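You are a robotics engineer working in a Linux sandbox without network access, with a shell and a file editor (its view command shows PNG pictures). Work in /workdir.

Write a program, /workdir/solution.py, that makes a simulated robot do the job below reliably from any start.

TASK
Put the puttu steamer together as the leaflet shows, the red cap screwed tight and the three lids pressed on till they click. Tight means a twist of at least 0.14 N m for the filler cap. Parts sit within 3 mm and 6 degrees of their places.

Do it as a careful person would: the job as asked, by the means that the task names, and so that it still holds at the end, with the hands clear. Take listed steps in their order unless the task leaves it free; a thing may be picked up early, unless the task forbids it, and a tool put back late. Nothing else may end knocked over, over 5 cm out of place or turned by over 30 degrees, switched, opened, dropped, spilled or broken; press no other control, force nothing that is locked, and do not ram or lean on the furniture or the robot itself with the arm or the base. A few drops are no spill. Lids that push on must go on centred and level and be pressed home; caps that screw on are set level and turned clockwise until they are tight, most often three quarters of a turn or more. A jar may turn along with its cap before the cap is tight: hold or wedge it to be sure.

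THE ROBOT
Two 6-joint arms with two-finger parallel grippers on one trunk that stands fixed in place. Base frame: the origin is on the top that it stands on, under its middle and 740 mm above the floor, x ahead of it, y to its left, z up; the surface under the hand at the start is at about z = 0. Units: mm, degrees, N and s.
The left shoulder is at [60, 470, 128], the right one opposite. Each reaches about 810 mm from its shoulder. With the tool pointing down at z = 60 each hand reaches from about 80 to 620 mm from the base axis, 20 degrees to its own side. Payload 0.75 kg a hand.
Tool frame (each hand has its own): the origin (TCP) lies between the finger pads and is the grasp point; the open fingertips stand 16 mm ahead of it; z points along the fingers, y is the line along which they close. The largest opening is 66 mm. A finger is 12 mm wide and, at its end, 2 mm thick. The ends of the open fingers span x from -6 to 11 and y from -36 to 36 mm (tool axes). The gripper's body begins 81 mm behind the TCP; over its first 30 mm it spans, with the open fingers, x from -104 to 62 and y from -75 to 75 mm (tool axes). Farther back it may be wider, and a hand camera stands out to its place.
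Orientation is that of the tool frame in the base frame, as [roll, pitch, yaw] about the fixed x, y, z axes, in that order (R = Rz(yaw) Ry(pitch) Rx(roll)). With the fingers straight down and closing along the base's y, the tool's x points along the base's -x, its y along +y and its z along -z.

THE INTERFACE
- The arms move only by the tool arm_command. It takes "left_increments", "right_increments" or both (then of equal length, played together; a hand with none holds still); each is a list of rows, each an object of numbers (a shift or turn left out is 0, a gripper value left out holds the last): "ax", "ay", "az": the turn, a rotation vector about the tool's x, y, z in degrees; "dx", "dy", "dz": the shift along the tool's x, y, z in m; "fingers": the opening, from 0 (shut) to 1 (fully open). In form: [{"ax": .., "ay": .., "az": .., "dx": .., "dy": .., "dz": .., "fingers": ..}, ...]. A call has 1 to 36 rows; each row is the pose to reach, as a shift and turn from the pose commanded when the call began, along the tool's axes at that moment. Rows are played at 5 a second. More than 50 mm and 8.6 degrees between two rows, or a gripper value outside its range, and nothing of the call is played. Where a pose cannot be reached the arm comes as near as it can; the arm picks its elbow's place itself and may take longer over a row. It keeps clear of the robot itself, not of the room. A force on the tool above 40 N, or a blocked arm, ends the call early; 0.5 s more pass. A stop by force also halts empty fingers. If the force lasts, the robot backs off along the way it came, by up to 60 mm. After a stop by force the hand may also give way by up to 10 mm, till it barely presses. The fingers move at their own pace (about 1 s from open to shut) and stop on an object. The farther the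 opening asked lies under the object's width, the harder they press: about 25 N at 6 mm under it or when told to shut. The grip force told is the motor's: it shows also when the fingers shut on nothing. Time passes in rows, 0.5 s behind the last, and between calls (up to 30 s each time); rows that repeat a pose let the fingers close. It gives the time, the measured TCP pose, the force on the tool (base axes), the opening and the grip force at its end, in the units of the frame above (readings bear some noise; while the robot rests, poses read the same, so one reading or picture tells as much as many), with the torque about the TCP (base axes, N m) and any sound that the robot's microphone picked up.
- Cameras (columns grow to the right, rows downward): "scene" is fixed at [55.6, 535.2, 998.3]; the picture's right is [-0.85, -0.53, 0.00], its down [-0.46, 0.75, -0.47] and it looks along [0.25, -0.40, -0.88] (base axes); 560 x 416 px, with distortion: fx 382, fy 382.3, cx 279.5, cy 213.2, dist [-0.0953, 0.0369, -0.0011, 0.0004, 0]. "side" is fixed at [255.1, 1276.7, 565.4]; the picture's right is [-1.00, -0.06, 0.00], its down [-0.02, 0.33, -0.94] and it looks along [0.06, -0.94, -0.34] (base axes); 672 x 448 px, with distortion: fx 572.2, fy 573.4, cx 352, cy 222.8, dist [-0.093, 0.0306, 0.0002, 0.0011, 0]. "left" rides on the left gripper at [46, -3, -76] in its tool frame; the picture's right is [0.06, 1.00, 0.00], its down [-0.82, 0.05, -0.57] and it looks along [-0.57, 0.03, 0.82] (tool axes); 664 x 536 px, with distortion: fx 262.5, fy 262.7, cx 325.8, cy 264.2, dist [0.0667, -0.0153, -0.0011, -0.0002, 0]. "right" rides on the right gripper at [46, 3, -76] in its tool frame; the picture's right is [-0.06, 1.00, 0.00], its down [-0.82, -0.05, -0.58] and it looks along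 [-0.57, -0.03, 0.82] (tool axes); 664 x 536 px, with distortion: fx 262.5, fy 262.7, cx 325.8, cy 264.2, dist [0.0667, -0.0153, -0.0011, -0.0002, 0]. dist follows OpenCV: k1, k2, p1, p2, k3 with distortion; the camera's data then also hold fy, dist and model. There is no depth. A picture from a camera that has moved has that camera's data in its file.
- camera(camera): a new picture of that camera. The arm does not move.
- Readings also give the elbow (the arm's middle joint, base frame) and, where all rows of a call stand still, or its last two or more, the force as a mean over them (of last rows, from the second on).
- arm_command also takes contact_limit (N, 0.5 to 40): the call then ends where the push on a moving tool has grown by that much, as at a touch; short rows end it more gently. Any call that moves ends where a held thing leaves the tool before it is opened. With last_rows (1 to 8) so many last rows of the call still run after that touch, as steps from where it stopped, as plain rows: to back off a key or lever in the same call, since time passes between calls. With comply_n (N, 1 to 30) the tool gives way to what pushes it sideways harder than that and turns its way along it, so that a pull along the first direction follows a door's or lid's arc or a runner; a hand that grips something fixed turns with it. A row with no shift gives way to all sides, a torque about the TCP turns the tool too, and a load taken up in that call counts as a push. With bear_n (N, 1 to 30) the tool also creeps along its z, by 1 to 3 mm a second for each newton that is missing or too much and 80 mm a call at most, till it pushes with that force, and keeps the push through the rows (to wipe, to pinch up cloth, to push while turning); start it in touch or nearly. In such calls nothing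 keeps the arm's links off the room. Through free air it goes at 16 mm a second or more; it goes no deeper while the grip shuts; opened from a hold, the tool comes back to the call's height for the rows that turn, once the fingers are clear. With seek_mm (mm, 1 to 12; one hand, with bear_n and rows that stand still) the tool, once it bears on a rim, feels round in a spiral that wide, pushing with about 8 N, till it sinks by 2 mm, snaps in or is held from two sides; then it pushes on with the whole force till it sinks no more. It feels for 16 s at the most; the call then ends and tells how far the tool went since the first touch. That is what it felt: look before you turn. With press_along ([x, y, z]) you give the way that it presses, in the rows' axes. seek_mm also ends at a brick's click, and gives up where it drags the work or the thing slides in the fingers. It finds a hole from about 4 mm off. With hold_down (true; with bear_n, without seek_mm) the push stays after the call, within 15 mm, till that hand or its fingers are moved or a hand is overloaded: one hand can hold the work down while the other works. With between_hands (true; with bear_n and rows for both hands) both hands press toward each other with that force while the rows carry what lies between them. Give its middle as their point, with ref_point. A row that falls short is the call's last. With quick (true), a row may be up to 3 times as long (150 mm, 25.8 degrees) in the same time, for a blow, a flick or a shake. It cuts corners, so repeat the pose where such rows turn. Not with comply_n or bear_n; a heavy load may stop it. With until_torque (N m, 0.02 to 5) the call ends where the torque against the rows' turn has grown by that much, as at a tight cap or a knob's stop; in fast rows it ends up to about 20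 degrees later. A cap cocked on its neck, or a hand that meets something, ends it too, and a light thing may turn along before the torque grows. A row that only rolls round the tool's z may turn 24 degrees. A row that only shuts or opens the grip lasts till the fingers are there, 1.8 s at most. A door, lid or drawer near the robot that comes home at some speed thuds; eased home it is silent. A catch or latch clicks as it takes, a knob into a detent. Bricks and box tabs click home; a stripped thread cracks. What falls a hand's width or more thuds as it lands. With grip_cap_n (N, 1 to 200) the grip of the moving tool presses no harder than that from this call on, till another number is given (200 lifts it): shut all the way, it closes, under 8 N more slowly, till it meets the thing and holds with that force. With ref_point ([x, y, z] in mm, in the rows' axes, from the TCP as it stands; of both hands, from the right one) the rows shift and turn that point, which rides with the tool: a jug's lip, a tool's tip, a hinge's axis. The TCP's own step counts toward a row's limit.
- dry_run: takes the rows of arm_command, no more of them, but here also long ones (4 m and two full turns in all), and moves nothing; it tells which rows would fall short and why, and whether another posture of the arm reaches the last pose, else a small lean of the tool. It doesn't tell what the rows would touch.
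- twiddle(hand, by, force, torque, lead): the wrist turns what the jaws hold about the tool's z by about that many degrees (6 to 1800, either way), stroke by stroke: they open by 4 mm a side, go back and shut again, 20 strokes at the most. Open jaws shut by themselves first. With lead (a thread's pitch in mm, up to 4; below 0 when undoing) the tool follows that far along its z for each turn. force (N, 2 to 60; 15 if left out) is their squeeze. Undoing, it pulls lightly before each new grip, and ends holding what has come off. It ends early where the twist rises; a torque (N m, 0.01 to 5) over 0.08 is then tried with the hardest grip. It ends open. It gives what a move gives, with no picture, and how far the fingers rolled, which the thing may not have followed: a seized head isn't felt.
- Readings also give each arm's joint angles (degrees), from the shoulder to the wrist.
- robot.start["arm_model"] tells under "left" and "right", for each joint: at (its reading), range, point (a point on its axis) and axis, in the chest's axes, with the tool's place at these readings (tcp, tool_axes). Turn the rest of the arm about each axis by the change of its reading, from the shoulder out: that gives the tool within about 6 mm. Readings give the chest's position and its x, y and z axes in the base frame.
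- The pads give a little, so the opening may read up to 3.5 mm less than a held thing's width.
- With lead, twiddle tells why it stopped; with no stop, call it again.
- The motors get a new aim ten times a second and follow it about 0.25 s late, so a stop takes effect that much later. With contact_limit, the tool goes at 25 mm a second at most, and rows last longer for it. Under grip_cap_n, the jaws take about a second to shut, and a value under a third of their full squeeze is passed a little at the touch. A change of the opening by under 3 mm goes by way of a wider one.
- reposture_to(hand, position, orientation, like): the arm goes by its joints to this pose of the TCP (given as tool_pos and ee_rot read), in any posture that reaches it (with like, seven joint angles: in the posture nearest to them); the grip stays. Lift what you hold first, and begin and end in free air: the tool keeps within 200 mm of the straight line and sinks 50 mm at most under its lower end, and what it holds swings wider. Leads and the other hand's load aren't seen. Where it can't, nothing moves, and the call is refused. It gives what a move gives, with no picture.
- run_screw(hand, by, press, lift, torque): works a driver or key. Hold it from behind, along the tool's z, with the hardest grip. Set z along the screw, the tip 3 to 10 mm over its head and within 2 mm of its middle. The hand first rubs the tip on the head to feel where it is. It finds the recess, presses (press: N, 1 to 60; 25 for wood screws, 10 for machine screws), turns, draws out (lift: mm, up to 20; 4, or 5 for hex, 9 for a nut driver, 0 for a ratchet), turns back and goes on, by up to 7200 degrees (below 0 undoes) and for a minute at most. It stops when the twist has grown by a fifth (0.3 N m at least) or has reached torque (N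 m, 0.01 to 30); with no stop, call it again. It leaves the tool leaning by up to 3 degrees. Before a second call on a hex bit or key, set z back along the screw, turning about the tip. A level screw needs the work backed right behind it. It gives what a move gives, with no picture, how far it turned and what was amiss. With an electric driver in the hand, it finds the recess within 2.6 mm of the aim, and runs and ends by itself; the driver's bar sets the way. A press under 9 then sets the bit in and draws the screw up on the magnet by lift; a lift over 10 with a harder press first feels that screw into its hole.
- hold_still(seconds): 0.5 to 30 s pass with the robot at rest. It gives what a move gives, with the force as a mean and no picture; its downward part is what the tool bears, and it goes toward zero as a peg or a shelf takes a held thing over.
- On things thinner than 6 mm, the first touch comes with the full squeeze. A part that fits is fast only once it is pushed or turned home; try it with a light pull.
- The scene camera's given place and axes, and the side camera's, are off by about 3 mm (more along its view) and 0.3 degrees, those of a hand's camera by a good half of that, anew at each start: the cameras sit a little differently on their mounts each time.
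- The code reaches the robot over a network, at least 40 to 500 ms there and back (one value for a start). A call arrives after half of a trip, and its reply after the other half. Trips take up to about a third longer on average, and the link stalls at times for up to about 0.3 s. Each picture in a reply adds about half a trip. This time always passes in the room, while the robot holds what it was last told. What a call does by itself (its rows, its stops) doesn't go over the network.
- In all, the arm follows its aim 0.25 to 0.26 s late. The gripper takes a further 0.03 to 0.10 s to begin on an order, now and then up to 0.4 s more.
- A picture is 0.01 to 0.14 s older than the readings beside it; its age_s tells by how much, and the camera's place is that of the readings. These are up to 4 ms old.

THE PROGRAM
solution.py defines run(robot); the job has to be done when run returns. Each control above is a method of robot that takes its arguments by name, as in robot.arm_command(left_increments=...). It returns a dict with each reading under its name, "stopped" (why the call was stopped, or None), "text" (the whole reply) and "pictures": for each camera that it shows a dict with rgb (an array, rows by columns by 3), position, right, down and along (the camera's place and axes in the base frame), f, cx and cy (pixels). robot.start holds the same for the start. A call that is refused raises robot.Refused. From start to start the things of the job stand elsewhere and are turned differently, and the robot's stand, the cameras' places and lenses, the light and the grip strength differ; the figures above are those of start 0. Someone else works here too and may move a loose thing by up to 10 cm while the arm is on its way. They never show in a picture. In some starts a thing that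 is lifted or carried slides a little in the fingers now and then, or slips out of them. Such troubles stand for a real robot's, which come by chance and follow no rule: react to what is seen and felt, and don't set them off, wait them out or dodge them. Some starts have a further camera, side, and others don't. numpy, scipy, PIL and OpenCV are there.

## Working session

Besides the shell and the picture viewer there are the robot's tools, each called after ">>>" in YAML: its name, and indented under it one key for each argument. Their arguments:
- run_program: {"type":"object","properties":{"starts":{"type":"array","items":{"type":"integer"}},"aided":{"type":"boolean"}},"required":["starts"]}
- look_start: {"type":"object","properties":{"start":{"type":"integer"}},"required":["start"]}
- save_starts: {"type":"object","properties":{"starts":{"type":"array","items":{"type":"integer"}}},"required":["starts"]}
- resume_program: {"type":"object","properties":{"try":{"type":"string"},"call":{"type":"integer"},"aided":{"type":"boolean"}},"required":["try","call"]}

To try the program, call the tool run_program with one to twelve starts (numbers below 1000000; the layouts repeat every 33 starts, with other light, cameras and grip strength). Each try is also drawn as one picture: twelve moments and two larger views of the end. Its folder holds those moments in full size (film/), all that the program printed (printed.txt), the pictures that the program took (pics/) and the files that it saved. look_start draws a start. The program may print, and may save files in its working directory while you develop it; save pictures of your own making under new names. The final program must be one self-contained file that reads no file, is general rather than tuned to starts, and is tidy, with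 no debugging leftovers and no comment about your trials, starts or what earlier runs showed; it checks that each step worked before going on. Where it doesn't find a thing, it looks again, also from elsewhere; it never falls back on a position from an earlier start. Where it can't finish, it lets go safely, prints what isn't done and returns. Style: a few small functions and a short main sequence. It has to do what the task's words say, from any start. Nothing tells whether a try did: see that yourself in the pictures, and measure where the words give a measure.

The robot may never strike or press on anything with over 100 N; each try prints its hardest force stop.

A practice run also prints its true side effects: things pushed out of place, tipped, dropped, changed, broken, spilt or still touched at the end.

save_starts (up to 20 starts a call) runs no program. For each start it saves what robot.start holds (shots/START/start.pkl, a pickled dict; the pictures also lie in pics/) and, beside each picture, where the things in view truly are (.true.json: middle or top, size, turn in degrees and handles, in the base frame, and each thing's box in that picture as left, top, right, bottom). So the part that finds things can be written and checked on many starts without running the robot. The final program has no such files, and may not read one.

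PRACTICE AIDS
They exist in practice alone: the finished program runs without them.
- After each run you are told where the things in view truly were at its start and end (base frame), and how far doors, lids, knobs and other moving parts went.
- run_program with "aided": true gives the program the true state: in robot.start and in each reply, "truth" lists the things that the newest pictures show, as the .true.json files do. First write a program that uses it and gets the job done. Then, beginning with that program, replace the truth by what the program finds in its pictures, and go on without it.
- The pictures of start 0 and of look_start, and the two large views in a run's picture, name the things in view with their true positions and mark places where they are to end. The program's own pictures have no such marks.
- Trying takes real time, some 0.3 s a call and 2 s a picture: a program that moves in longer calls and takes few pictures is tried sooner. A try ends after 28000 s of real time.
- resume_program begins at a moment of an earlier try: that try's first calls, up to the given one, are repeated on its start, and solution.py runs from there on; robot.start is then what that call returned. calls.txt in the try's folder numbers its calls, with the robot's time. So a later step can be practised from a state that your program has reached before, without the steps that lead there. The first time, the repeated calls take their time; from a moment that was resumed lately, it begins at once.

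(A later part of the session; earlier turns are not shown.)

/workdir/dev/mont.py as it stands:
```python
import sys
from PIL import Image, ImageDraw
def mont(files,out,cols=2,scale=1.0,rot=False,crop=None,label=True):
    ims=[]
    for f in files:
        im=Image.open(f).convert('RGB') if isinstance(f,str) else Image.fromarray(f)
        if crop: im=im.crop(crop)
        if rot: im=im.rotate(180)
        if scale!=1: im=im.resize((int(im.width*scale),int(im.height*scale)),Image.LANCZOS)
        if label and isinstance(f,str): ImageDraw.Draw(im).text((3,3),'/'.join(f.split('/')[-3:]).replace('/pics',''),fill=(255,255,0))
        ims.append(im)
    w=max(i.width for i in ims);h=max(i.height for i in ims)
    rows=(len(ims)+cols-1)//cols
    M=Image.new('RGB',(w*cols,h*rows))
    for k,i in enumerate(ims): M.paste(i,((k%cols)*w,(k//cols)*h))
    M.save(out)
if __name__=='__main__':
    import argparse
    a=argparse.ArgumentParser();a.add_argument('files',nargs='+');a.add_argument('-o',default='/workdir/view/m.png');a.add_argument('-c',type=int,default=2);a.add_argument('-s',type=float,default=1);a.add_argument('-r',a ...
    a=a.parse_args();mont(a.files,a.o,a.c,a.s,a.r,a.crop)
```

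```bash
cd /workdir; cat src/e_find.py src/f_plan.py
```

```text
# ---------------------------------------------------------------- finding the parts

def best_views(bench, views, point, count=5):
    showing = [view for view in views if view.shows(point[None], bench.parts)[0]]
    return sorted(showing, key=lambda view: norm((view.pose[:3, 3] - point) * [1.5, 1.5, 1]))[:count]


def slide_to_edges(bench, views, shape, rest, yaw, spot):
    """The place at which a part, resting and turned so, covers a spot and best meets the views' edges."""
    tilt, height = rest
    reach = max(shape.radius, shape.height / 2 * np.sin(tilt * DEG))
    along, across = np.meshgrid(np.arange(-reach, reach + 1, 3), np.arange(-shape.radius, shape.radius + 1, 3))
    places = bench.ground(apply(shift(*spot) @ turn('z', yaw), np.c_[along.ravel(), across.ravel(), 0 * along.ravel()]))
    part = shape.resting(spot, rest, yaw)
    score = 0
    for view in views:
        points, normals = outline(part, view, bench.beside(part), 6)
        score = score + (edge_fit(view, view.project(points + (places - spot)[:, None]), normals, 2) - CHANCE).sum(1)
    return score.max(), shape.resting(places[score.argmax()], rest, yaw)


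def identify(bench, views, shapes, spot):
    """How surely a part of one of these shapes covers a spot, and that part."""
    views, found = best_views(bench, views, spot + 20 * UP), [(0, 0, None)]
    tipped = 45 if abs(bench.on_board(spot[None])[0]) < 70 else 0
    for least, most in ((0, tipped), (46, 180)) if views else ():
        guesses = []
        for shape, rest in [(shape, rest) for shape in shapes for rest in shape.rests if least <= rest[0] <= most]:
            count = 1 if rest[0] % 180 == 0 else int(8 + shape.height / 4)
            slid = [slide_to_edges(bench, views, shape, rest, k * 2 * np.pi / count, spot) for k in range(count)]
            guesses += sorted(slid, key=lambda guess: -guess[0])[:2]
        for _, part in sorted(guesses, key=lambda guess: -guess[0])[:4]:
            score = bench.locate(part, views, 3, least=0)
            size = sum(len(outline(part, view)[0]) for view in views)
            found.append(((score - CHANCE - .02 * (part.tilt > 6 * DEG)) * np.sqrt(size), score, part))
            dbg('guess', spot, part, score, found[-1][0])
        if any(score > SURE for _, score, _ in found):
            break
    return max(found, key=lambda guess: guess[0])[1:]


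def find_pot(bench, views, covered):
    """Finds the pot where it was, or else on the widest covered patch of the table."""
    known = bench.pot
    bench.parts = known.riders if known else []
    if known and bench.locate(known, best_views(bench, views, known.middle + 190 * UP, 6), 7, least=LIKELY):
        return known
    room = ndimage.gaussian_filter(covered, 50 / GRID_STEP)
    spot = GRID[np.unravel_index(room.argmax(), room.shape)]
    bench.parts = []
    views = best_views(bench, views, spot + 100 * UP, 6)
    pots = [Part(POT, shift(*spot) @ turn('z', yaw * DEG)) for yaw in range(0, 180, 15)]
    scores = [bench.locate(pot, views, 10, least=0) for pot in pots]
    dbg('pots', spot, np.array(scores) * 100)
    if max(scores) < LIKELY:
        raise Trouble('the pot is not to be seen')
    pot = pots[np.argmax(scores)]
    if known:
        poses = pot.pose @ turn('z', np.array([0, 120, 240]) * DEG)
        known.move(poses[(poses[:, :3, 0] @ known.pose[:3, 0]).argmax()])
    return known or pot


def shown(bench, views, part, least):
    """Tells whether the views show a part on the steamer, and corrects its pose."""
    top = apply(part.pose, UP[None] * (part.shape.height + 20))[0]
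    return bench.locate(part, best_views(bench, views, top), 2.5, 4 if part.shape is TUBE else 1, least)


def check_seats(bench, views):
    """Forgets the parts that are no longer in their seats."""
    for seat in bench.seats:
        if seat.part and (seat.shape is TUBE or not seat.home) and not shown(bench, views, seat.part, .5):
            seat.part, seat.home = None, False
    bench.parts = [bench.pot, *bench.pot.riders]


def search_seats(bench, views):
    """Looks for missing parts in the empty seats, into which they may have fallen."""
    for seat in bench.seats:
        part = Part(seat.shape, seat.pose(HANDLING[seat.shape].seat + 1))
        if seat.shape in bench.missing and not seat.part and shown(bench, views, part, LIKELY):
            seat.part, seat.home = part, seat.shape is SIEVE
            bench.parts.append(part)


def find_parts(bench, views):
    """Finds the pot and the parts, on it and on the table."""
    _, covered, red, coir = np.max([bench.shares(views, height) for height in (5, 20)], 0)
    covered = np.maximum(covered, np.minimum(bench.shares(views, TUBE.height)[1], 2.5 * covered))
    bench.parts = []
    covered *= (bench.distances(GRID + 36 * UP) > 22) & (GRID[..., 0] > bench.near + 15) & (GRID[..., 1] < bench.left - 15)
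    bench.pot = find_pot(bench, views, covered)
    bench.parts = [bench.pot, *bench.pot.riders]
    check_seats(bench, views)
    search_table(bench, views, covered, red, coir)
    search_seats(bench, views)


def search_table(bench, views, covered, red, coir):
    """Tries the covered spots one after the other, until all parts are found."""
    cells = bench.ground(GRID)
    scores = {}
    for _ in range(45):
        for part in bench.parts + [Part(HANDLES, bench.pot.pose)]:
            near = (norm(cells - part.middle, axis=-1) < 190) & (covered > 0)
            covered[near] *= np.min([distance_to(part, cells[near] + z * UP) for z in (3, 20, 50)], 0) > 12
        sure = [part.shape for part in bench.parts + bench.carried if scores.get(part, 1) > SURE]
        missing = [shape for shape, count in WANTED.items() if sure.count(shape) < count]
        peaks = ndimage.gaussian_filter(covered ** 2, 2)
        peak = np.unravel_index(peaks.argmax(), peaks.shape)
        if not missing or peaks[peak] < .04:
            break
        around = norm(cells - cells[peak], axis=-1) < 20
        family = [CAP] if red[around].max() > .6 else [COIR] if coir[around].max() > .7 else [TUBE, SIEVE, LID]
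        score, part = identify(bench, views, [shape for shape in family if shape in missing], cells[peak])
        dbg('spot', cells[peak], peaks[peak], red[around].max(), coir[around].max(), part, score)
        covered[around] = 0
        if score > LIKELY and all(distance_to(other, part.middle[None])[0] > 5 for other in bench.parts):
            scores[part] = score
            bench.parts.append(part)
    for part in sorted(scores, key=scores.get):
        if sum(other.shape is part.shape for other in bench.parts + bench.carried) > WANTED[part.shape]:
            bench.parts.remove(part)
# ---------------------------------------------------------------- choosing grips

@dataclass
class Handling:
    """How a kind of part is held and fitted. Heights are those of its foot, in the frame of what it goes onto."""
    holds: tuple        # height on its axis, its width there, how far ahead of the TCP that lies, least and greatest lean
    entry: float        # where it first touches
    seat: float         # where it belongs
    drops: tuple        # heights above its seat from which it may be let go
    room: float         # how far the fingers open to let it go there
    stages: tuple = ()  # ways to put it down on the way to standing it up: tilt in degrees, height of its middle


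HANDLING = {CAP: Handling(((13, 30, 9, 0, 60), (9.5, 30, 10, 70, 140)), 94, 85, (0,), 9, ((90, 15),)),
            TUBE: Handling(((100, 50.5, 4, 0, 60), (80, 50.5, 4, 0, 70), (62, 50.5, 4, 40, 140)), 100, 82.5, (0,), 22, ((92, 28),)),
            SIEVE: Handling(((82, 11.5, 10, 0, 50), (42, 3, 10, 50, 140)), 125, 17.5, (20, 30, 40, 50, 60), 6, ((100, 13),)),
            COIR: Handling(((24, 60, 6, 0, 60), (20, 60, 6, 70, 140)), 125, 36, (0, 15, 30, 45, 60, 70), 22, ((90, 30),)),
            LID: Handling(((24, 17, 10, 0, 60), (7, 57.5, 10, 70, 140)), 125, 113, (0,), 22, ((35, 29), (140, 17)))}
SPINS = turn('z', np.arange(0, 360, 10) * DEG)
PAD_MIDDLE = 2.5
HOVER, LIFT = 20., 45.
ROOM_TO_TAKE = 22.
EXTRA_MOVE = 3.
TIGHT = .32         # N m at the wrist, of which its own friction takes up to 0.1


@dataclass(eq=False)
class Grip:
    """A way to hold a part: the tool's pose in the part's frame, and the part's width between the fingers."""
    shape: Shape
    tool: np.ndarray
    width: float

    @property
    def lean(self):
        return np.arctan2(-self.tool[2, 0], -self.tool[2, 2])

    @cached_property
    def standoff(self):
        """How far the hand draws back to be clear of the part."""
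        return 45 - part_spheres(Part(self.shape, inv(self.tool)))[:, 2].min()

    def opening(self, room):
        return min(self.width + room, FULL_OPENING)


def grips(shape):
    return [Grip(shape, shift(z=height) @ leaning(0, side * lean * DEG) @ shift(-PAD_MIDDLE, 0, -reach), width)
            for height, width, reach, least, most in HANDLING[shape].holds
            for lean in range(least, most + 1, 10) for side in (1, -1) if lean or side > 0]


def held_grip(arm):
    return Grip(arm.load.part.shape, inv(arm.load.pose), arm.load.width)


def strain(bench, arm, grip, poses, rise, room, skip=()):
    """How awkward it is to take or leave a part at poses, with a way up by rise; infinite where it cannot be done."""
    tools, wide = poses @ grip.tool, grip.opening(room)
    steps = [(tools, wide), (tools @ shift(z=-grip.standoff / 2), wide), (tools @ shift(z=-grip.standoff), wide),
             (shift(z=rise / 2) @ tools, grip.width), (shift(z=rise) @ tools, grip.width)]
    postures = [arm.solve(tools) for tools, _ in steps]
    cost = (1 + tools[..., 2, 2]) * 2
    for q in postures:
        slack = np.minimum(q - JOINT_LOW, JOINT_HIGH - q) / (np.array([20, 12, 30, 40, 25, 25]) * DEG)
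        awkward = (np.maximum(1 - slack, 0) ** 2).sum(-1) * 2 + (q[..., 3] / 1.5) ** 2 + (q[..., 5] / 4) ** 2
        cost += np.where((slack > .25).all(-1) & (np.abs(q - postures[0]) < 1).all(-1), awkward, np.inf) / len(steps)
    for q, (_, opening) in zip(postures, steps):
        possible = np.isfinite(cost)
        if possible.any():
            gaps = bench.gaps(arm, q[possible], hand_spheres(opening), skip)
            tight = np.maximum(1 - gaps / 14, 0) ** 2
            cost[possible] += np.where((gaps > 1).all(-1), tight[:, :56].mean(-1) * 3 + tight[:, 56:].max(-1) * 2, np.inf)
    return cost


def rise_from(poses):
    """How far a part is lifted at first: from the steamer, till it is over the tubes."""
    return np.where(poses[..., 2, 3] > 110, np.maximum(228 - poses[..., 2, 3], 30), LIFT)


def taking(bench, arm, grip, part, poses):
    """The strain of taking the part from poses, or of setting it down there, for each spin."""
    poses = poses[..., None, :, :] @ SPINS
    return strain(bench, arm, grip, poses, rise_from(poses), ROOM_TO_TAKE, [part])


def fitting(bench, arm, grip, seat, skip=()):
    """The strain of fitting a part into its seat, for each height of letting go and each spin."""
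    handling = HANDLING[seat.shape]
    drops = np.array(handling.drops)[:, None]
    poses, rise = seat.pose(handling.seat + drops) @ SPINS, handling.entry + HOVER - handling.seat - drops
    slant = (grip.lean / (.25 if seat.shape is CAP else .6)) ** 2 * (1 if grip.lean > 0 else 3)
    return strain(bench, arm, grip, poses, rise, handling.room, skip) + (drops / 40) ** 2 + slant + (grip.width != handling.holds[0][1]) * 1e3


def resting_places(bench, part, stages):
    """Poses at free, flat spots where the part could be set down for another grip."""
    shape, spots = part.shape, bench.ground(GRID[80:210:7, 100:434:7].reshape(-1, 3))
    room = bench.distances(spots + 90 * UP, [part])
    for other in bench.parts:
        if other is not part:
            room = np.minimum(room, distance_to(other, spots + 15 * UP))
    room = np.where(np.abs(bench.on_board(spots)) > shape.radius + 12, room, 0)
    wish = np.minimum(room, 85) - np.abs(spots[:, 1]) / 15 - np.abs(spots[:, 0] - 280) / 15
    poses = []
    for _ in range(8):
        best = np.where(room > shape.radius + 22, wish, -np.inf).argmax()
        if room[best] <= shape.radius + 22:
            break
        poses.append(shift(*spots[best]))
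        for stage, yaw in itertools.product(stages, np.arange(0, 360, 30) * DEG):
            pose = shape.resting(spots[best], stage, yaw).pose
            axis = apply(pose, np.outer([0, .5, 1], UP * shape.height))
            flat = bench.on_board(axis) * np.sign(bench.on_board(spots[best])) > 12
            if flat.all() and (bench.distances(axis * [1, 1, 0] + 50 * UP, [part]) > 35).all():
                poses.append(pose)
        room[norm(spots - spots[best], axis=1) < 80] = 0
    return np.array(poses).reshape(-1, 4, 4)


def plan(bench, part, seat, staged):
    """The easiest way of a part to a seat: its cost, the first arm and grip, and where that grip sets it down, if not there."""
    options = [(arm, grip) for arm in bench.arms for grip in grips(part.shape) if abs(grip.lean) < part.tilt + 75 * DEG]
    doubt = np.array([1.5 * bench.tries[arm, part.shape, grip.lean] for arm, grip in options])
    take = np.array([taking(bench, arm, grip, part, part.pose).min() for arm, grip in options]) + doubt
    finish = np.array([fitting(bench, arm, grip, seat, [part]).min() for arm, grip in options])
    ways = [(cost, *option, None) for cost, option in zip(take + finish, options)]
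    if staged:
        rests = resting_places(bench, part, HANDLING[part.shape].stages if part.tilt > 45 * DEG else ())
        rest = np.array([taking(bench, arm, grip, part, rests).min(-1) for arm, grip in options])
        onward = np.full(len(rests), np.inf)
        for _ in range(3):
            onward = (rest + (doubt + np.minimum(finish, (rest + onward).min(1, initial=np.inf)))[:, None]).min(0) + EXTRA_MOVE
        ways += [(take[i] + rest[i, k] + onward[k], *options[i], rests[k]) for i, k in np.ndindex(rest.shape)]
    return min(ways, key=lambda way: way[0])
```

```bash
cd /workdir; cat src/g_skills.py src/h_main.py; cat dev/harness.py
```

```text
# ---------------------------------------------------------------- taking and setting down

def grasp(bench, arm, part, grip, spin, room):
    """Brings the open hand to a part by sight, and shuts it."""
    def tool(back=0.):
        return part.pose @ spin @ grip.tool @ shift(z=-back)

    bench.travel(arm, arm.solve(tool(grip.standoff)), FULL_OPENING)
    views = [bench.look(arm)]
    if not bench.locate(part, views, 7):
        raise Trouble(f'the {part.shape.name} is not where it was')
    arm.glide(tool(grip.standoff - 25))
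    bench.locate(part, views + [bench.look(arm)], 2)
    arm.fingers(grip.opening(room))
    arm.glide(tool(12), 10)
    arm.glide(tool(), 4, push=0)
    dbg('at grip', untwist(inv(tool()) @ arm.tool))
    arm.fingers(0)
    dbg('shut', arm.opening, arm.reply[arm.side + '_finger_force'], arm.force)
    if not grip.width - 4.5 < arm.opening < grip.width + 2:
        raise Trouble(f'the {part.shape.name} was missed')
    pose = inv(arm.tool) @ part.pose
    pose = twist(np.r_[0, 0, 0, np.cross(pose[:3, 2], unit(pose[:3, 2] * [1, 0, 1]))]) @ pose
    pose[1, 3] = 0
    arm.load, arm.clicked = Load(part, grip.width, pose, pose), False
    bench.parts.remove(part)


def let_go(bench, arm, room, fall=0.):
    """Opens the fingers and draws the hand back; gives the part."""
    arm.press(0)
    part, grip, way = arm.load.part, held_grip(arm), arm.tool
    part.move(way @ arm.load.pose @ shift(z=-fall))
    arm.load = None
    bench.parts.append(part)
    arm.fingers(grip.opening(room))
    dbg('opened', untwist(inv(way) @ arm.tool), arm.force)
    arm.draw_back(way @ shift(z=-grip.standoff))
    arm.fingers(FULL_OPENING)
    return part


def lower_to_table(bench, arm, pose):
    tool = pose @ inv(arm.load.pose)
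    arm.glide(shift(z=8) @ tool, 12)
    arm.glide(shift(z=-4) @ tool, 3, push=0)
    dbg('set down', untwist(inv(tool) @ arm.tool), arm.force)
    part = let_go(bench, arm, ROOM_TO_TAKE)
    if not bench.locate(part, [bench.look(arm)], 7, least=LIKELY):
        raise Trouble(f'the {part.shape.name} did not stay where it was put')


def pick(bench, arm, part, grip):
    """Lifts a part; if it slides in the fingers, it is put back for a new grip."""
    grasp(bench, arm, part, grip, SPINS[taking(bench, arm, grip, part, part.pose).argmin()], ROOM_TO_TAKE)
    gripped, pose = arm.load.pose, arm.tool @ arm.load.pose
    arm.glide(shift(z=rise_from(pose)) @ arm.tool, 12)
    bench.look(arm)
    if norm((arm.load.pose @ inv(gripped))[:3, 3]) > 7 and pose[2, 3] < 110:
        dbg('sliding')
        lower_to_table(bench, arm, pose)


def set_down(bench, arm, poses):
    """Sets the held part down at the handiest of these poses."""
    cost = taking(bench, arm, held_grip(arm), None, poses)
    if not np.isfinite(cost).any():
        raise Trouble(f'there is no place to put the {arm.load.part.shape.name}')
    place, spin = np.unravel_index(cost.argmin(), cost.shape)
    pose = poses[place] @ SPINS[spin]
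    bench.travel(arm, arm.solve(shift(z=LIFT) @ pose @ inv(arm.load.pose)))
    bench.look(arm)
    lower_to_table(bench, arm, pose)


# ---------------------------------------------------------------- fitting

def vantage(bench, arm, seat, hover):
    """A tool pose near hover from which the camera sees the seat best."""
    angles = np.arange(24) * 15 * DEG
    rim = apply(seat.pose(HANDLING[seat.shape].entry + 1), seat.shape.radius * .8 * np.c_[np.cos(angles), np.sin(angles), 0 * angles])
    side, spheres = hover[:3, 1], riding_spheres(arm)
    steps = [back * np.cross(UP, side) + across * side + up * UP for back in (-20, 0, 30, 60) for across in (-65, -35, 35, 65) for up in (5, 40)]

    def merit(step):
        tool = shift(*step) @ hover
        posture = arm.solve(tool)
        if not within_limits(posture) or bench.gaps(arm, posture[None], spheres).min() < 8:
            return -np.inf
        return arm.view.imagined(tool).shows(rim, bench.parts).mean() - norm(step) / 300

    return shift(*max([0 * UP] + steps, key=merit)) @ hover


def line_up(bench, arm, seat):
    """Brings the held part close over its seat; gives the height to let it go from and the tool pose for a height."""
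    handling, cost = HANDLING[seat.shape], fitting(bench, arm, held_grip(arm), seat)
    drop, spin = np.unravel_index(cost.argmin(), cost.shape)
    dbg('fitting', cost.min(), handling.drops[drop], spin)
    if not np.isfinite(cost).any():
        raise Trouble(f'the {seat.shape.name} sits badly in the fingers')

    def tool(height):
        return seat.pose(height) @ SPINS[spin] @ inv(arm.load.pose)

    bench.travel(arm, arm.solve(vantage(bench, arm, seat, tool(handling.entry + HOVER))))
    views = [bench.look(arm)]
    if not bench.locate(seat.base, views, 7, least=.5):
        raise Trouble(f'the {seat.base.shape.name} is not where it was')
    bench.travel(arm, arm.solve(tool(handling.entry + HOVER)))
    bench.locate(seat.base, views + [bench.look(arm)], 2)
    return handling.drops[drop], tool


def enter(bench, arm, seat, tool):
    """Lowers the held part over the edge of its base.

    Where it catches, its height there tells how far the camera has misjudged its distance.
    """
    def offset():
        return seat.offset(arm.tool @ arm.load.pose) - entry * UP

    entry, aside = HANDLING[seat.shape].entry, np.zeros(3)
    for trust in (1, .5, 1.5, 0, 0):
        for height in (9, 6, 4):
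            arm.glide(shift(*aside) @ tool(entry + height), 4)
            dbg('over', offset(), arm.force)
            if height < 9 and norm((offset() - aside @ seat.base.pose[:3, :3])[:2]) < .7:
                break
        arm.glide(shift(*aside[:2]) @ tool(entry - 11), 3, push=0)
        dbg('entered', offset(), arm.force)
        sight = seat.pose(entry)[:3, 3] - bench.look(arm).pose[:3, 3]
        if offset()[2] < -5:
            return
        aside = sight * np.clip(offset()[2], -4, 5) / sight[2] * trust + rng.normal(size=3) * [1, 1, 0] * (.7 if trust else 1.5)
        arm.glide(shift(z=14) @ arm.tool, 6)
        bench.locate(seat.base, [bench.look(arm)], 1)
    raise Trouble(f'the {seat.shape.name} does not go on')


def bring_home(bench, arm, seat, tool, drop=0):
    """Takes an entered part down to its seat, lets it go and looks whether it is home."""
    handling, seat.part = HANDLING[seat.shape], arm.load.part
    if seat.shape is LID:
        for push in (10, 16, 24):
            if not arm.clicked:
                arm.glide(tool(handling.seat), 3, push=push)
                dbg('down', push, seat.offset(arm.tool @ arm.load.pose), arm.force)
        if not arm.clicked:
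            seat.part = None
            raise Trouble('the lid does not click')
    else:
        arm.glide(tool(handling.seat + (drop or -3)), 8, push=0)
        dbg('down', seat.offset(arm.tool @ arm.load.pose), arm.force)
    let_go(bench, arm, handling.room, drop)
    seat.home = seat.shape in (SIEVE, LID)
    view = bench.look(arm)
    if seat.shape is COIR:
        bench.locate(seat.base, [view], 2)
    seen = bench.locate(seat.part, [view], 2, 4 if seat.shape is TUBE else 1)
    dbg('result', seat.offset(seat.part.pose), seat.part.tilt / DEG, seen)
    if seat.shape in (TUBE, COIR):
        if not seen:
            raise Trouble(f'the {seat.shape.name} is not to be seen in its place')
        seat.home = seat.offset(seat.part.pose)[2] < handling.seat + 5


def insert(bench, arm, seat):
    """Lowers the held part onto or into its base and leaves it there."""
    drop, tool = line_up(bench, arm, seat)
    enter(bench, arm, seat, tool)
    bring_home(bench, arm, seat, tool, drop)


def settle(bench, seat):
    """Takes hold of a part that sits high or askew, and pushes it home."""
    part, handling = seat.part, HANDLING[seat.shape]
    poses = np.array([part.pose, seat.pose(handling.seat + (30 if seat.shape is COIR else 0))])[:, None] @ SPINS
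    options = [(arm, grip) for arm in bench.arms for grip in grips(part.shape) if abs(grip.lean) < 65 * DEG]
    cost = np.array([strain(bench, arm, grip, poses, 0, handling.room, [part]).sum(0) for arm, grip in options])
    option, spin = np.unravel_index(cost.argmin(), cost.shape)
    arm, grip = options[option]
    dbg('== settle', seat.shape.name, seat.offset(part.pose), part.tilt / DEG, arm.side, grip.lean / DEG, cost.min())
    if not np.isfinite(cost).any():
        raise Trouble(f'the {seat.shape.name} cannot be pushed home')
    grasp(bench, arm, part, grip, SPINS[spin], handling.room)
    turned = inv(seat.pose(0)) @ arm.tool @ arm.load.pose
    upright = turn('z', np.arctan2(turned[1, 0], turned[0, 0]))
    bring_home(bench, arm, seat, lambda height: seat.pose(height) @ upright @ inv(arm.load.pose))


def stroke(bench, arm, grip, cap):
    """The spins of the longest clockwise turn that an arm can give the cap in one grip."""
    spins = turn('z', np.arange(0, -720, -5) * DEG)
    tools = cap.pose @ spins @ grip.tool
    postures = arm.solve(tools)
    free = within_limits(postures, 7 * DEG) & within_limits(arm.solve(tools @ shift(z=-grip.standoff)), 4 * DEG)
    free[free] = bench.gaps(arm, postures[free], hand_spheres(grip.opening(HANDLING[CAP].room)), [cap]).min(1, initial=9) > 0
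    runs, _ = ndimage.label(free)
    return spins[free & (runs == np.bincount(runs, free).argmax())][:64]


def wrench(arm, about):
    """Bears down on the cap, which holds the pot fast, and turns it degree by degree; tells whether it is tight."""
    arm.press(16)
    step, tight = inv(arm.tool) @ about @ turn('z', -DEG) @ inv(about) @ arm.tool, 0
    for _ in range(14):
        arm.send([step] * 2)
        tight += -arm.torque @ arm.tool[:3, 2] > TIGHT
        dbg('step', untwist(arm.tool), arm.force, arm.torque * 100, [(t['yaw']) for t in arm.reply.get('truth', []) if t['name'] in ('filler cap', 'puttu steamer')])
        if tight > 1:
            return True
    return False


def tighten(bench, seat):
    """Gives the cap on the neck one more turn, as far as the wrist goes or till it is tight."""
    cap = seat.part
    options = [(arm, grip, stroke(bench, arm, grip, cap)) for arm in bench.arms for grip in grips(CAP) if abs(grip.lean) < 35 * DEG]
    arm, grip, spins = max(options, key=lambda option: len(option[2]) * np.cos(2.5 * option[1].lean))
    dbg('== stroke', arm.side, grip.lean / DEG, len(spins))
    if len(spins) < 6:
        raise Trouble('the cap cannot be reached')
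    grasp(bench, arm, cap, grip, spins[0], HANDLING[CAP].room)
    about = shift(*(arm.tool @ arm.load.pose)[:3, 3])
    way = arm.solve(about @ (inv(spins[0]) @ spins[1:]) @ inv(about) @ arm.tool)
    seat.home = bool(arm.follow(way, push=6, until_torque=.1)) and wrench(arm, about)
    dbg('turned', seat.offset(arm.tool @ arm.load.pose), arm.force, arm.torque * 100, seat.home)
    let_go(bench, arm, HANDLING[CAP].room)
    seat.base.pose[:2, 3] = cap.pose[:2, 3]


def fill(bench, seat):
    """Brings the handiest of the loose parts into a seat, or a step nearer to it."""
    loose = bench.loose(seat.shape)
    if not loose:
        raise Trouble(f'a {seat.shape.name} is missing')
    ways = [(*plan(bench, part, seat, False), part) for part in loose]
    if min(way[0] for way in ways) > 2 * EXTRA_MOVE:
        ways = [(*plan(bench, part, seat, True), part) for part in loose]
    cost, arm, grip, rest, part = min(ways, key=lambda way: way[0])
    dbg('==', seat.shape.name, part.middle, part.tilt / DEG, arm.side, grip.lean / DEG, grip.tool[2, 3], cost, rest is not None and Part(part.shape, rest))
    if cost > 500:
        raise Trouble(f'no {seat.shape.name} can be brought to its place')
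    bench.tries[arm, part.shape, grip.lean] += 1
    pick(bench, arm, part, grip)
    if arm.load:
        insert(bench, arm, seat) if rest is None else set_down(bench, arm, rest[None])
    bench.tries[arm, part.shape, grip.lean] -= 1
# ---------------------------------------------------------------- the job

def clear_hands(bench):
    """Takes both hands up and away from wherever a step has left them."""
    for arm in sorted(bench.arms, key=lambda arm: arm.tool[2, 3]):
        if arm.load and arm.load.part in bench.pot.riders:
            let_go(bench, arm, HANDLING[arm.load.part.shape].room)
        elif arm.load:
            arm.draw_back(shift(z=np.clip(260 - (arm.tool @ arm.load.pose)[2, 3], 1, 60)) @ arm.tool)
        elif bench.pot and arm.opening < FULL_OPENING - 4:
            arm.fingers(arm.opening + 8)
            arm.draw_back(arm.tool @ shift(z=-50))
        if not arm.load:
            arm.fingers(FULL_OPENING)
        bench.park(arm)


def take_stock(bench):
    """Looks over the whole table and finds the parts; looks again from elsewhere if some are missing."""
    for _ in range(2):
        views = [view for arm in bench.arms for view in bench.survey(arm)]
        if not bench.pot:
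            bench.boards = calibrate(bench.arms, views)
            bench.measure_room(views)
        find_parts(bench, views)
        dbg('== stock', [shape.name for shape in bench.missing], [(seat.shape.name, seat.home) for seat in bench.seats if seat.part])
        if not bench.missing:
            break


def put_aside(bench):
    """Sets down what a hand still holds."""
    for arm in bench.arms:
        if arm.load:
            held = Part(arm.load.part.shape, arm.tool @ arm.load.pose)
            set_down(bench, arm, resting_places(bench, held, HANDLING[held.shape].stages if abs(held_grip(arm).lean) > 55 * DEG else ()))


def unfinished(bench):
    return [seat for seat in bench.seats if not seat.home or seat.shape is TUBE and seat.part.tilt > 4.5 * DEG]


def assemble(bench):
    """Works through the seats in the leaflet's order, the one farthest from the loose parts first."""
    for _ in range(60):
        seats = unfinished(bench)
        if not seats:
            return
        supply = np.mean([part.middle for part in bench.loose(seats[0].shape) or [bench.pot]], 0)
        seat = max((seat for seat in seats if seat.shape is seats[0].shape),
                   key=lambda seat: (seat.part is not None, norm(seat.pose(0)[:3, 3] - supply)))
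        step = fill if not seat.part else tighten if seat.shape is CAP else settle
        step(bench, seat)
    raise Trouble('there is no headway')


def finish(bench):
    """Leaves the hands empty and clear, and tells what is not done."""
    for step in (clear_hands, put_aside, clear_hands):
        try:
            step(bench)
        except (Trouble, bench.robot.Refused) as trouble:
            print('While finishing:', trouble)
    done = Counter(seat.shape for seat in bench.seats if seat not in unfinished(bench)) if bench.pot else Counter()
    left = [f'{count - done[shape]} x {shape.name}' for shape, count in WANTED.items() if done[shape] < count]
    print('Not done: ' + ', '.join(left) if left else 'The steamer is put together.')


def run(robot):
    bench = Bench(robot)
    for _ in range(12):
        try:
            clear_hands(bench)
            take_stock(bench)
            put_aside(bench)
            assemble(bench)
            break
        except (Trouble, robot.Refused) as trouble:
            print('Looking again:', trouble)
            dbg('== TROUBLE', str(trouble))
    finish(bench)

# ================= dev harness =================
import pickle as _pk, time as _tm, traceback as _tb, os as _os
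_REC=None
class Rec:
    def __init__(s, robot): s._r=robot; s.start=robot.start; s.Refused=robot.Refused; s.log=[('start',{},robot.start)]; s.truth={}; s.n=0; s.clock=0; s.fits=[]; s._t(robot.start)
    def _t(s,r):
        if r.get('truth'): s.last_truth=r['truth']
        s.clock=r.get('clock',s.clock)
    def __getattr__(s,name):
        def call(**k):
            s.n+=1
            r=getattr(s._r,name)(**k); s._t(r)
            s.log.append((name,k,dict(r,pictures={c:dict(p,rgb=None) for c,p in r.get('pictures',{}).items()})))
            if r.get('stopped') or 'out of reach' in r.get('text','') or 'heard' in r.get('text',''): dbg('EVENT',r['text'])
            return r
        return call
    def note(s,*a): s.log.append(('note',{},a))
    def save(s):
        _pk.dump(s.log,open('log.pkl','wb')); _pk.dump(s.fits,open('fits.pkl','wb'))
_View_init=View.__init__
def _vi(s,*a): _View_init(s,*a); s.call=_REC.n
View.__init__=_vi
def dbg(*a):
    out=[]
    for x in a:
        if isinstance(x,View): out.append('v%d'%x.call)
        elif isinstance(x,Part): out.append('%s@%s t%.0f'%(x.shape.name,x.middle.round(1),np.arccos(min(1,x.pose[2,2]))/DEG))
        elif isinstance(x,np.ndarray) and x.shape==(6,): out.append(str((x/[1,1,1,DEG,DEG,DEG]).round(1)))
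        elif isinstance(x,np.ndarray): out.append(str(x.round(1)))
        elif isinstance(x,float): out.append('%.2f'%x)
        elif isinstance(x,str) and '\n' in x: out.append(' | '.join(l for l in x.split('\n') if not l.startswith(('left_','right_','chest','clock','head','right joints','left joints')))[:300])
        else: out.append(str(x))
    if len(a)>2 and isinstance(a[1],View) and isinstance(a[2],Part):
        v=a[1]; _REC.fits.append(dict(kind=a[0],call=v.call,shape=a[2].shape.name,pose=a[2].pose.copy(),score=a[3],side=v.arm.side,errors=v.arm.errors.copy(),carried=[(p.shape.name,p.pose.copy()) for p in v.carried],
            others=[(p.shape.name,p.pose.copy()) for p in _BENCH[0].parts] if _BENCH else []))
    with open('dbg.txt','a') as f: f.write('%d %.0fs '%(_REC.n,_REC.clock)+' '.join(out)+'\n')
_BENCH=[]
_Bench_init=Bench.__init__
def _bi(s,*a): _Bench_init(s,*a); _BENCH[:]=[s]
Bench.__init__=_bi
np.set_printoptions(precision=2,suppress=True,linewidth=200)
def run(robot):
    global _REC
    rec=_REC=Rec(robot)
    try: globals().get('experiment',main_run)(rec)
    except BaseException: print(_tb.format_exc()[-1200:]); dbg(_tb.format_exc())
    finally: rec.save(); import resource; dbg('CPU',_tm.process_time(),'MB',resource.getrusage(0).ru_maxrss//1024)
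```

```bash
cd /workdir; grep -E "==|CPU|EVENT|SLID|sliding|shut" runs/013_start14/dbg.txt | cut -c1-220 | head -120
```

```text
45 98s == stock [] []
45 98s == cap [ 179.5 -276.9   10.3] 0.01 right 20.00 22.31 2.82 False
53 139s shut 29.00 20.80 [-0.2 -0.1  3.6]
72 171s == stroke left 0.00 64
82 193s shut 29.00 20.80 [-0.8  3.1  2.7]
88 215s == stroke left 0.00 64
97 236s shut 28.70 21.00 [-1.5  1.2  2.8]
103 261s == stroke left 0.00 64
112 281s shut 29.00 21.30 [-1.9  2.4 -0.2]
118 308s == stroke left 0.00 64
127 329s shut 28.40 21.30 [-1.1  1.8  2.7]
128 338s EVENT stopped in row 26 (left hand): the torque grew by the amount asked; the commanded pose is now the measured one
141 355s == tube [322.9 258.1  74.2] 0.72 left 10.00 84.37 0.16 False
150 373s shut 50.20 20.40 [0.6 0.4 4.7]
168 402s == tube [ 96.  335.8  28.2] 90.47 left 40.00 104.67 3.70 False
175 418s EVENT left hand out of reach, approached as far as the arm can: row 4 (row 4: the arm would meet the robot's body; short by 11.0 mm and 0.0 degrees)
176 420s EVENT left hand out of reach, approached as far as the arm can: row 3 (row 3: the arm would meet the robot's body; short by 3.0 mm and 0.0 degrees)
177 421s shut 38.30 19.70 [-2.8 -1.5 11.6]
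177 421s == TROUBLE the tube was missed
227 545s == stock [] [('cap', True), ('tube', np.True_)]
227 545s == tube [554.3 655.3  28.2] 91.86 left 50.00 66.49 4.33 False
235 572s shut 49.80 21.10 [-1.7 -0.3 -0.4]
254 606s == tube [ 97.2 332.2  27.4] 90.54 left 50.00 104.49 4.41 False
261 621s EVENT left hand out of reach, approached as far as the arm can: row 5 (row 5: the arm would meet the robot's body; short by 9.0 mm and 0.0 degrees)
262 623s EVENT left hand out of reach, approached as far as the arm can: row 3 (row 3: the arm would meet the robot's body; short by 5.0 mm and 0.0 degrees)
263 625s shut 36.60 18.80 [-3.  -1.1 11.4]
263 625s == TROUBLE the tube was missed
307 733s == stock [] [('cap', True), ('tube', np.True_), ('tube', np.True_)]
307 733s == tube [ 97.5 332.4  27. ] 89.57 left -30.00 102.21 4.89 False
313 752s EVENT left hand out of reach, approached as far as the arm can: row 3 (row 3: the arm would meet the robot's body; short by 5.0 mm and 0.0 degrees)
314 753s EVENT left hand out of reach, approached as far as the arm can: row 3 (row 3: the arm would meet the robot's body; short by 5.0 mm and 0.0 degrees)
315 755s shut 0.00 16.20 [-1.5 -0.2  1.9]
315 755s == TROUBLE the tube was missed
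359 858s == stock [] [('cap', True), ('tube', np.True_), ('tube', np.True_)]
359 858s == tube [101.8 332.1  27. ] 90.11 left 40.00 104.67 5.30 False
365 881s EVENT left hand out of reach, approached as far as the arm can: row 4 (row 4: the arm would meet the robot's body; short by 6.0 mm and 0.0 degrees)
366 882s EVENT left hand out of reach, approached as far as the arm can: row 3 (row 3: the arm would meet the robot's body; short by 5.0 mm and 0.0 degrees)
367 884s shut 38.00 19.90 [-3.6 -0.7 13.2]
367 884s == TROUBLE the tube was missed
414 1004s == stock [] [('cap', True), ('tube', np.True_), ('tube', np.True_)]
414 1004s == tube [102.1 332.3  27.4] 90.14 left 60.00 104.17 5.82 False
420 1026s EVENT left hand out of reach, approached as far as the arm can: row 3 (row 3: the arm would meet the robot's body; short by 8.0 mm and 0.0 degrees)
421 1028s EVENT left hand out of reach, approached as far as the arm can: row 3 (row 3: the arm would meet the robot's body; short by 5.0 mm and 0.0 degrees)
422 1029s shut 0.00 15.40 [-2.1 -1.2  2.5]
422 1029s == TROUBLE the tube was missed
471 1153s == stock [] [('cap', True), ('tube', np.True_), ('tube', np.True_)]
471 1153s == tube [102.7 334.4  26.4] 90.01 left -40.00 101.46 5.98 tube@[288.  340.   74.4] t0
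477 1183s EVENT left hand out of reach, approached as far as the arm can: row 2 (row 2: the arm would meet the robot's body; short by 5.0 mm and 0.0 degrees)
478 1184s EVENT left hand out of reach, approached as far as the arm can: row 3 (row 3: the arm would meet the robot's body; short by 6.0 mm and 0.0 degrees)
479 1186s shut 0.00 16.50 [-0.1  0.6  1.9]
479 1186s == TROUBLE the tube was missed
529 1307s == stock [] [('cap', True), ('tube', np.True_), ('tube', np.True_)]
529 1307s == tube [103.3 335.   28.8] 89.93 left -50.00 100.66 6.23 tube@[288.  340.   74.4] t0
535 1335s EVENT left hand out of reach, approached as far as the arm can: row 2 (row 2: the arm would meet the robot's body; short by 5.0 mm and 0.0 degrees)
536 1336s EVENT left hand out of reach, approached as far as the arm can: row 3 (row 3: the arm would meet the robot's body; short by 4.0 mm and 0.0 degrees)
537 1338s shut 0.00 14.10 [-1.5 -0.5  1.1]
537 1338s == TROUBLE the tube was missed
581 1445s == stock [] [('cap', True), ('tube', np.True_), ('tube', np.True_)]
581 1445s == tube [102.9 334.9  28.3] 89.43 left -60.00 99.83 6.48 tube@[288.  340.   74.4] t0
587 1478s EVENT left hand out of reach, approached as far as the arm can: row 1 (row 1: the arm would meet the robot's body; short by 4.0 mm and 1.0 degrees)
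588 1479s EVENT left hand out of reach, approached as far as the arm can: row 3 (row 3: the arm would meet the robot's body; short by 4.0 mm and 0.0 degrees)
589 1481s shut 0.00 15.60 [-0.3 -2.3  2.3]
589 1481s == TROUBLE the tube was missed
633 1587s == stock [] [('cap', True), ('tube', np.True_), ('tube', np.True_)]
633 1587s == tube [103.5 334.9  29.1] 90.10 left 50.00 104.49 6.61 False
636 1619s EVENT left hand out of reach, approached as far as the arm can: row 5 (row 5: the arm would meet the robot's body; short by 3.0 mm and 0.0 degrees)
639 1621s EVENT left hand out of reach, approached as far as the arm can: row 2 (row 2: the arm would meet the robot's body; short by 5.0 mm and 0.0 degrees)
640 1623s EVENT left hand out of reach, approached as far as the arm can: row 3 (row 3: the arm would meet the robot's body; short by 5.0 mm and 0.0 degrees)
641 1624s shut 0.00 15.80 [-2.1 -0.9  0.8]
641 1624s == TROUBLE the tube was missed
685 1731s == stock [] [('cap', True), ('tube', np.True_), ('tube', np.True_)]
685 1731s == tube [103.2 334.7  28.2] 89.74 left 40.00 104.67 6.74 False
691 1765s EVENT left hand out of reach, approached as far as the arm can: row 4 (row 4: the arm would meet the robot's body; short by 8.0 mm and 0.0 degrees)
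692 1766s EVENT left hand out of reach, approached as far as the arm can: row 3 (row 3: the arm would meet the robot's body; short by 5.0 mm and 0.0 degrees)
693 1767s shut 42.20 21.10 [-2.5  0.5  7.4]
693 1767s == TROUBLE the tube was missed
737 1871s == stock [] [('cap', True), ('tube', np.True_), ('tube', np.True_)]
737 1871s == tube [100.4 326.5  27.7] 89.98 left -70.00 79.02 5.91 tube@[288.  256.   74.4] t0
743 1900s EVENT left hand out of reach, approached as far as the arm can: row 6 (row 6: the arm would meet the robot's body; short by 4.0 mm and 0.0 degrees)
744 1901s EVENT left hand out of reach, approached as far as the arm can: row 3 (row 3: the arm would meet the robot's body; short by 4.0 mm and 0.0 degrees)
745 1903s shut 47.90 21.40 [-2.1 -1.9  5.4]
747 1905s == TROUBLE the tube has shifted in the fingers
751 1916s EVENT heard: thud | stopped in row 11 (left hand): the held thing left the tool; the commanded pose is now the measured one
751 1916s == TROUBLE a part has slipped from the fingers
758 1928s CPU 230.75 MB 361
```

```bash
cd /workdir; cat dev/off.py dev/show.py dev/tr.py
```

```text
import pickle,sys,time
sys.path.insert(0,'/workdir/dev')
from lib import *
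import lib
from mont import mont
np.set_printoptions(precision=2,suppress=True,linewidth=200)
class Fake:
    def __init__(s,start): s.start=start
def load(run):
    log=pickle.load(open('/workdir/runs/'+run+'/log.pkl','rb'))
    rb=Fake(log[0][2]);arms={s:Arm(rb,s) for s in('left','right')}
    views=[];note=None;T={}
    import glob,os
    files=sorted([f for f in glob.glob('/workdir/runs/'+run+'/pics/*.png') if not os.path.basename(f).startswith('000_')],key=lambda f:int(os.path.basename(f).split('_')[0]))
    for f,(n,k,r) in zip(files,[e for e in log if e[0]=='camera']):
        p=r['pictures'][k['camera']];r['file']=f
        if p['rgb'] is None: p['rgb']=cv2.imread(f)[...,::-1].copy()
    for i,(n,k,r) in enumerate(log):
        if n=='note': note=r; continue
        if 'left_tool_pos' in r:
            for a in arms.values(): a.read(r)
        if n=='camera' and k['camera'] in arms:
            v=View(arms[k['camera']],r['pictures'][k['camera']]);v.note=note;v.i=i;v.truth=r.get('truth');views.append(v);note=None
        for t in r.get('truth') or []: T[(t['name'],tuple(t['centre']))]=t
    return log,list(arms.values()),views,list(T.values())
def dots(im,uv,col=(255,0,255),s=1,r=10):
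    for u,v in np.reshape(uv,(-1,2)):
        if 0<=u<im.shape[1]/s and 0<=v<im.shape[0]/s: cv2.circle(im,(int(round(((u+.5)*s-.5)*16)),int(round(((v+.5)*s-.5)*16))),r,col,-1,cv2.LINE_AA,4)
KIND={'puttu steamer':POT,'puttu tube':TUBE,'stemmed sieve':SIEVE,'coir grip':COIR,'filler cap':CAP,'vented lid':LID}
def frame_from_boards(B,T):
    tb=sorted([t['centre'][:2] for t in T if 'board' in t['name']],key=lambda c:c[1]);mb=B[np.argsort(B[:,1])][:,:2]
    tb=np.array(tb)
    if len(tb)!=2: return np.eye(4)
    a=np.arctan2(*(mb[1]-mb[0])[::-1])-np.arctan2(*(tb[1]-tb[0])[::-1])
    return shift(*mb.mean(0))@turn('z',a)@shift(*-tb.mean(0))
def true_parts(T,F=np.eye(4)):
    out=[]
    for t in T:
        if t['name'] in KIND:
            s=KIND[t['name']];p=Part(s,F@shift(*t['centre'])@turn('z',t['yaw']*DEG)@shift(z=-s.height/2));p.t=t;out.append(p)
    return out
def crop(view,parts,others=(),size=300,pad=12,centre=None,raw=False):
    P=[outline(p,view,[o for o in others if o is not p])[0] for p in parts];uv=view.project(np.concatenate(P))
    if len(uv)<5: return np.zeros((size,size,3),np.uint8)
    c=(uv.min(0)+uv.max(0))/2;h=np.ptp(uv,axis=0).max()/2+pad;s=size/2/h
    M=np.array([[s,0,size/2-s*c[0]],[0,s,size/2-s*c[1]]]);im=cv2.warpAffine(view.rgb,M,(size,size),flags=cv2.INTER_CUBIC)
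    im=(255*(im/255.)**.75).astype(np.uint8)
    if not raw: dots(im,uv*s+M[:,2])
    return im
def calibrated(run):
    import os
    log,arms,views,T=load(run)
    V=[v for v in views if v.note and v.note[0]=='survey'] or views[:20]
    f='/workdir/runs/'+run+'/cal.pkl'
    if os.path.exists(f):
        E,B=pickle.load(open(f,'rb'))
        for a,e in zip(arms,E): a.errors=e
        for v in V: v.tints()
    else:
        B=calibrate(arms,V[:20]);pickle.dump(([a.errors for a in arms],B),open(f,'wb'))
    for v in views: v.place()
    return log,arms,views,T,V,B
SHAPES={s.name:s for s in KIND.values()}
class Run:
    def __init__(s,name):
        import glob
        s.dir=(glob.glob('/workdir/runs/'+name) or glob.glob('/workdir/runs/'+name+'*'))[0]
        s.log=pickle.load(open(s.dir+'/log.pkl','rb'));s.fits=pickle.load(open(s.dir+'/fits.pkl','rb'))
        s.calls=[e for e in s.log if e[0]!='note'];rb=Fake(s.calls[0][2]);s.arms={k:Arm(rb,k) for k in('left','right')}
        for f in s.fits: s.arms[f['side']].errors=f['errors']
        import os
        files=sorted([f for f in glob.glob(s.dir+'/pics/*.png') if not os.path.basename(f).startswith('000_')],key=lambda f:int(os.path.basename(f).split('_')[0]))
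        s.files=dict(zip([i for i,e in enumerate(s.calls) if e[0]=='camera'],files));s.cache={}
    def view(s,call):
        if call not in s.cache:
            n,k,r=s.calls[call];a=s.arms[k['camera']]
            a.read(next(e[2] for e in s.calls[call::-1] if 'left_tool_pos' in e[2]))
            p=dict(r['pictures'][k['camera']],rgb=cv2.imread(s.files[call])[...,::-1].copy())
            v=View(a,p);v.call=call;v.truth=r.get('truth');s.cache[call]=v
        return s.cache[call]
    def item(s,f):
        v=copy.copy(s.view(f['call']));v.carried=[Part(SHAPES[n],p) for n,p in f['carried']] if f['kind']!='held' else []
        p=Part(SHAPES[f['shape']],f['pose'])
        o=[Part(SHAPES[n],q) for n,q in f['others']]
        return v,p,[q for q in o if norm(q.middle-p.middle)<220 and not(q.shape is p.shape and norm(q.middle-p.middle)<25)]
    def show(s,call,kind=None,size=330,raw=False):
        out=[]
        for f in s.fits:
            if f['call']==call and kind in(None,f['kind']):
                v,p,o=s.item(f);im=crop(v,[p],o,size,raw=raw);cv2.putText(im,'%d %s %.2f'%(call,f['kind'],f['score']),(3,14),0,.45,(255,255,0));out.append(im)
        return out
COL=[(220,0,0),(0,150,0),(0,0,220),(200,130,0),(150,0,150),(0,150,150),(90,90,90),(255,100,150)]
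def plot(sets,title='',size=300,line=False):
    im=np.full((size,size,3),255,np.uint8);A=np.concatenate([np.c_[x,y] for x,y in sets]);A=A[np.isfinite(A).all(1)]
    lo,hi=np.percentile(A,.5,0),np.percentile(A,99.5,0);lo,hi=lo-.05*(hi-lo)-1e-9,hi+.05*(hi-lo)
    f=lambda p:np.int32(np.clip((np.nan_to_num(p)-lo)/(hi-lo)*[size,-size]+[0,size],-5,size+5))
    o=f(np.zeros(2));cv2.line(im,(int(o[0]),0),(int(o[0]),size),(200,)*3);cv2.line(im,(0,int(o[1])),(size,int(o[1])),(200,)*3)
    for k,(x,y) in enumerate(sets):
        P=f(np.c_[x,y])
        if line: cv2.polylines(im,[P],False,COL[k%8])
        for p in P: cv2.circle(im,tuple(map(int,p)),1,COL[k%8],-1)
    cv2.putText(im,'%s x%.2f..%.2f'%(title,lo[0],hi[0]),(2,12),0,.4,(0,0,0));cv2.putText(im,'y%.2f..%.2f'%(lo[1],hi[1]),(2,26),0,.4,(0,0,0));cv2.rectangle(im,(0,0),(size-1,size-1),(0,0,0))
    return im
# show.py run cols size item...   item: call[h|l|f][r]  (held/locate/full, r=raw)
from off import *
import re
r=Run(sys.argv[1]);cols,size=int(sys.argv[2]),int(sys.argv[3]);ims=[]
for a in sys.argv[4:]:
    m=re.match(r'(\d+)([hlf]?)(r?)',a);c=int(m[1])
    if m[2]=='f':
        v=r.view(c);im=(255*(v.rgb/255.)**.8).astype(np.uint8)
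        for f in r.fits:
            if f['call']==c and not m[3]:
                w,p,o=r.item(f);dots(im,v.project(outline(p,w,o)[0]),r=8)
        cv2.putText(im,str(c),(3,20),0,.7,(255,255,0),2);ims.append(cv2.resize(im,(size,size*536//664),interpolation=cv2.INTER_AREA))
    else: ims+=r.show(c,{'h':'held','l':'locate','':None}[m[2]],size,bool(m[3]))
mont(ims,'/workdir/view/a.png',cols)
# tr.py run from to name...
from off import *
r=Run(sys.argv[1]);a,b=int(sys.argv[2]),int(sys.argv[3]);last=None
for i in range(a,min(b+1,len(r.calls))):
    n,k,x=r.calls[i]
    if n=='camera':
        print(i,'cam',[(t['name'].split()[-1],[int(c) for c in t['centre']],int(t['yaw']),t['tilt']) for t in x.get('truth') or [] if any(w in t['name'] for w in sys.argv[4:])])
    else:
        s='left' if 'left_increments' in k or k.get('hand')=='left' else 'right'
        print(i,n[:7],s[0],len(k.get(s+'_increments',[])),{q:w for q,w in k.items() if 'incr' not in q and q not in('press_along','hand')},x[s+'_tool_pos'],x[s+'_ee_rot'],x[s+'_opening'],x[s+'_ft_force'],x[s+'_ft_torque'])
```

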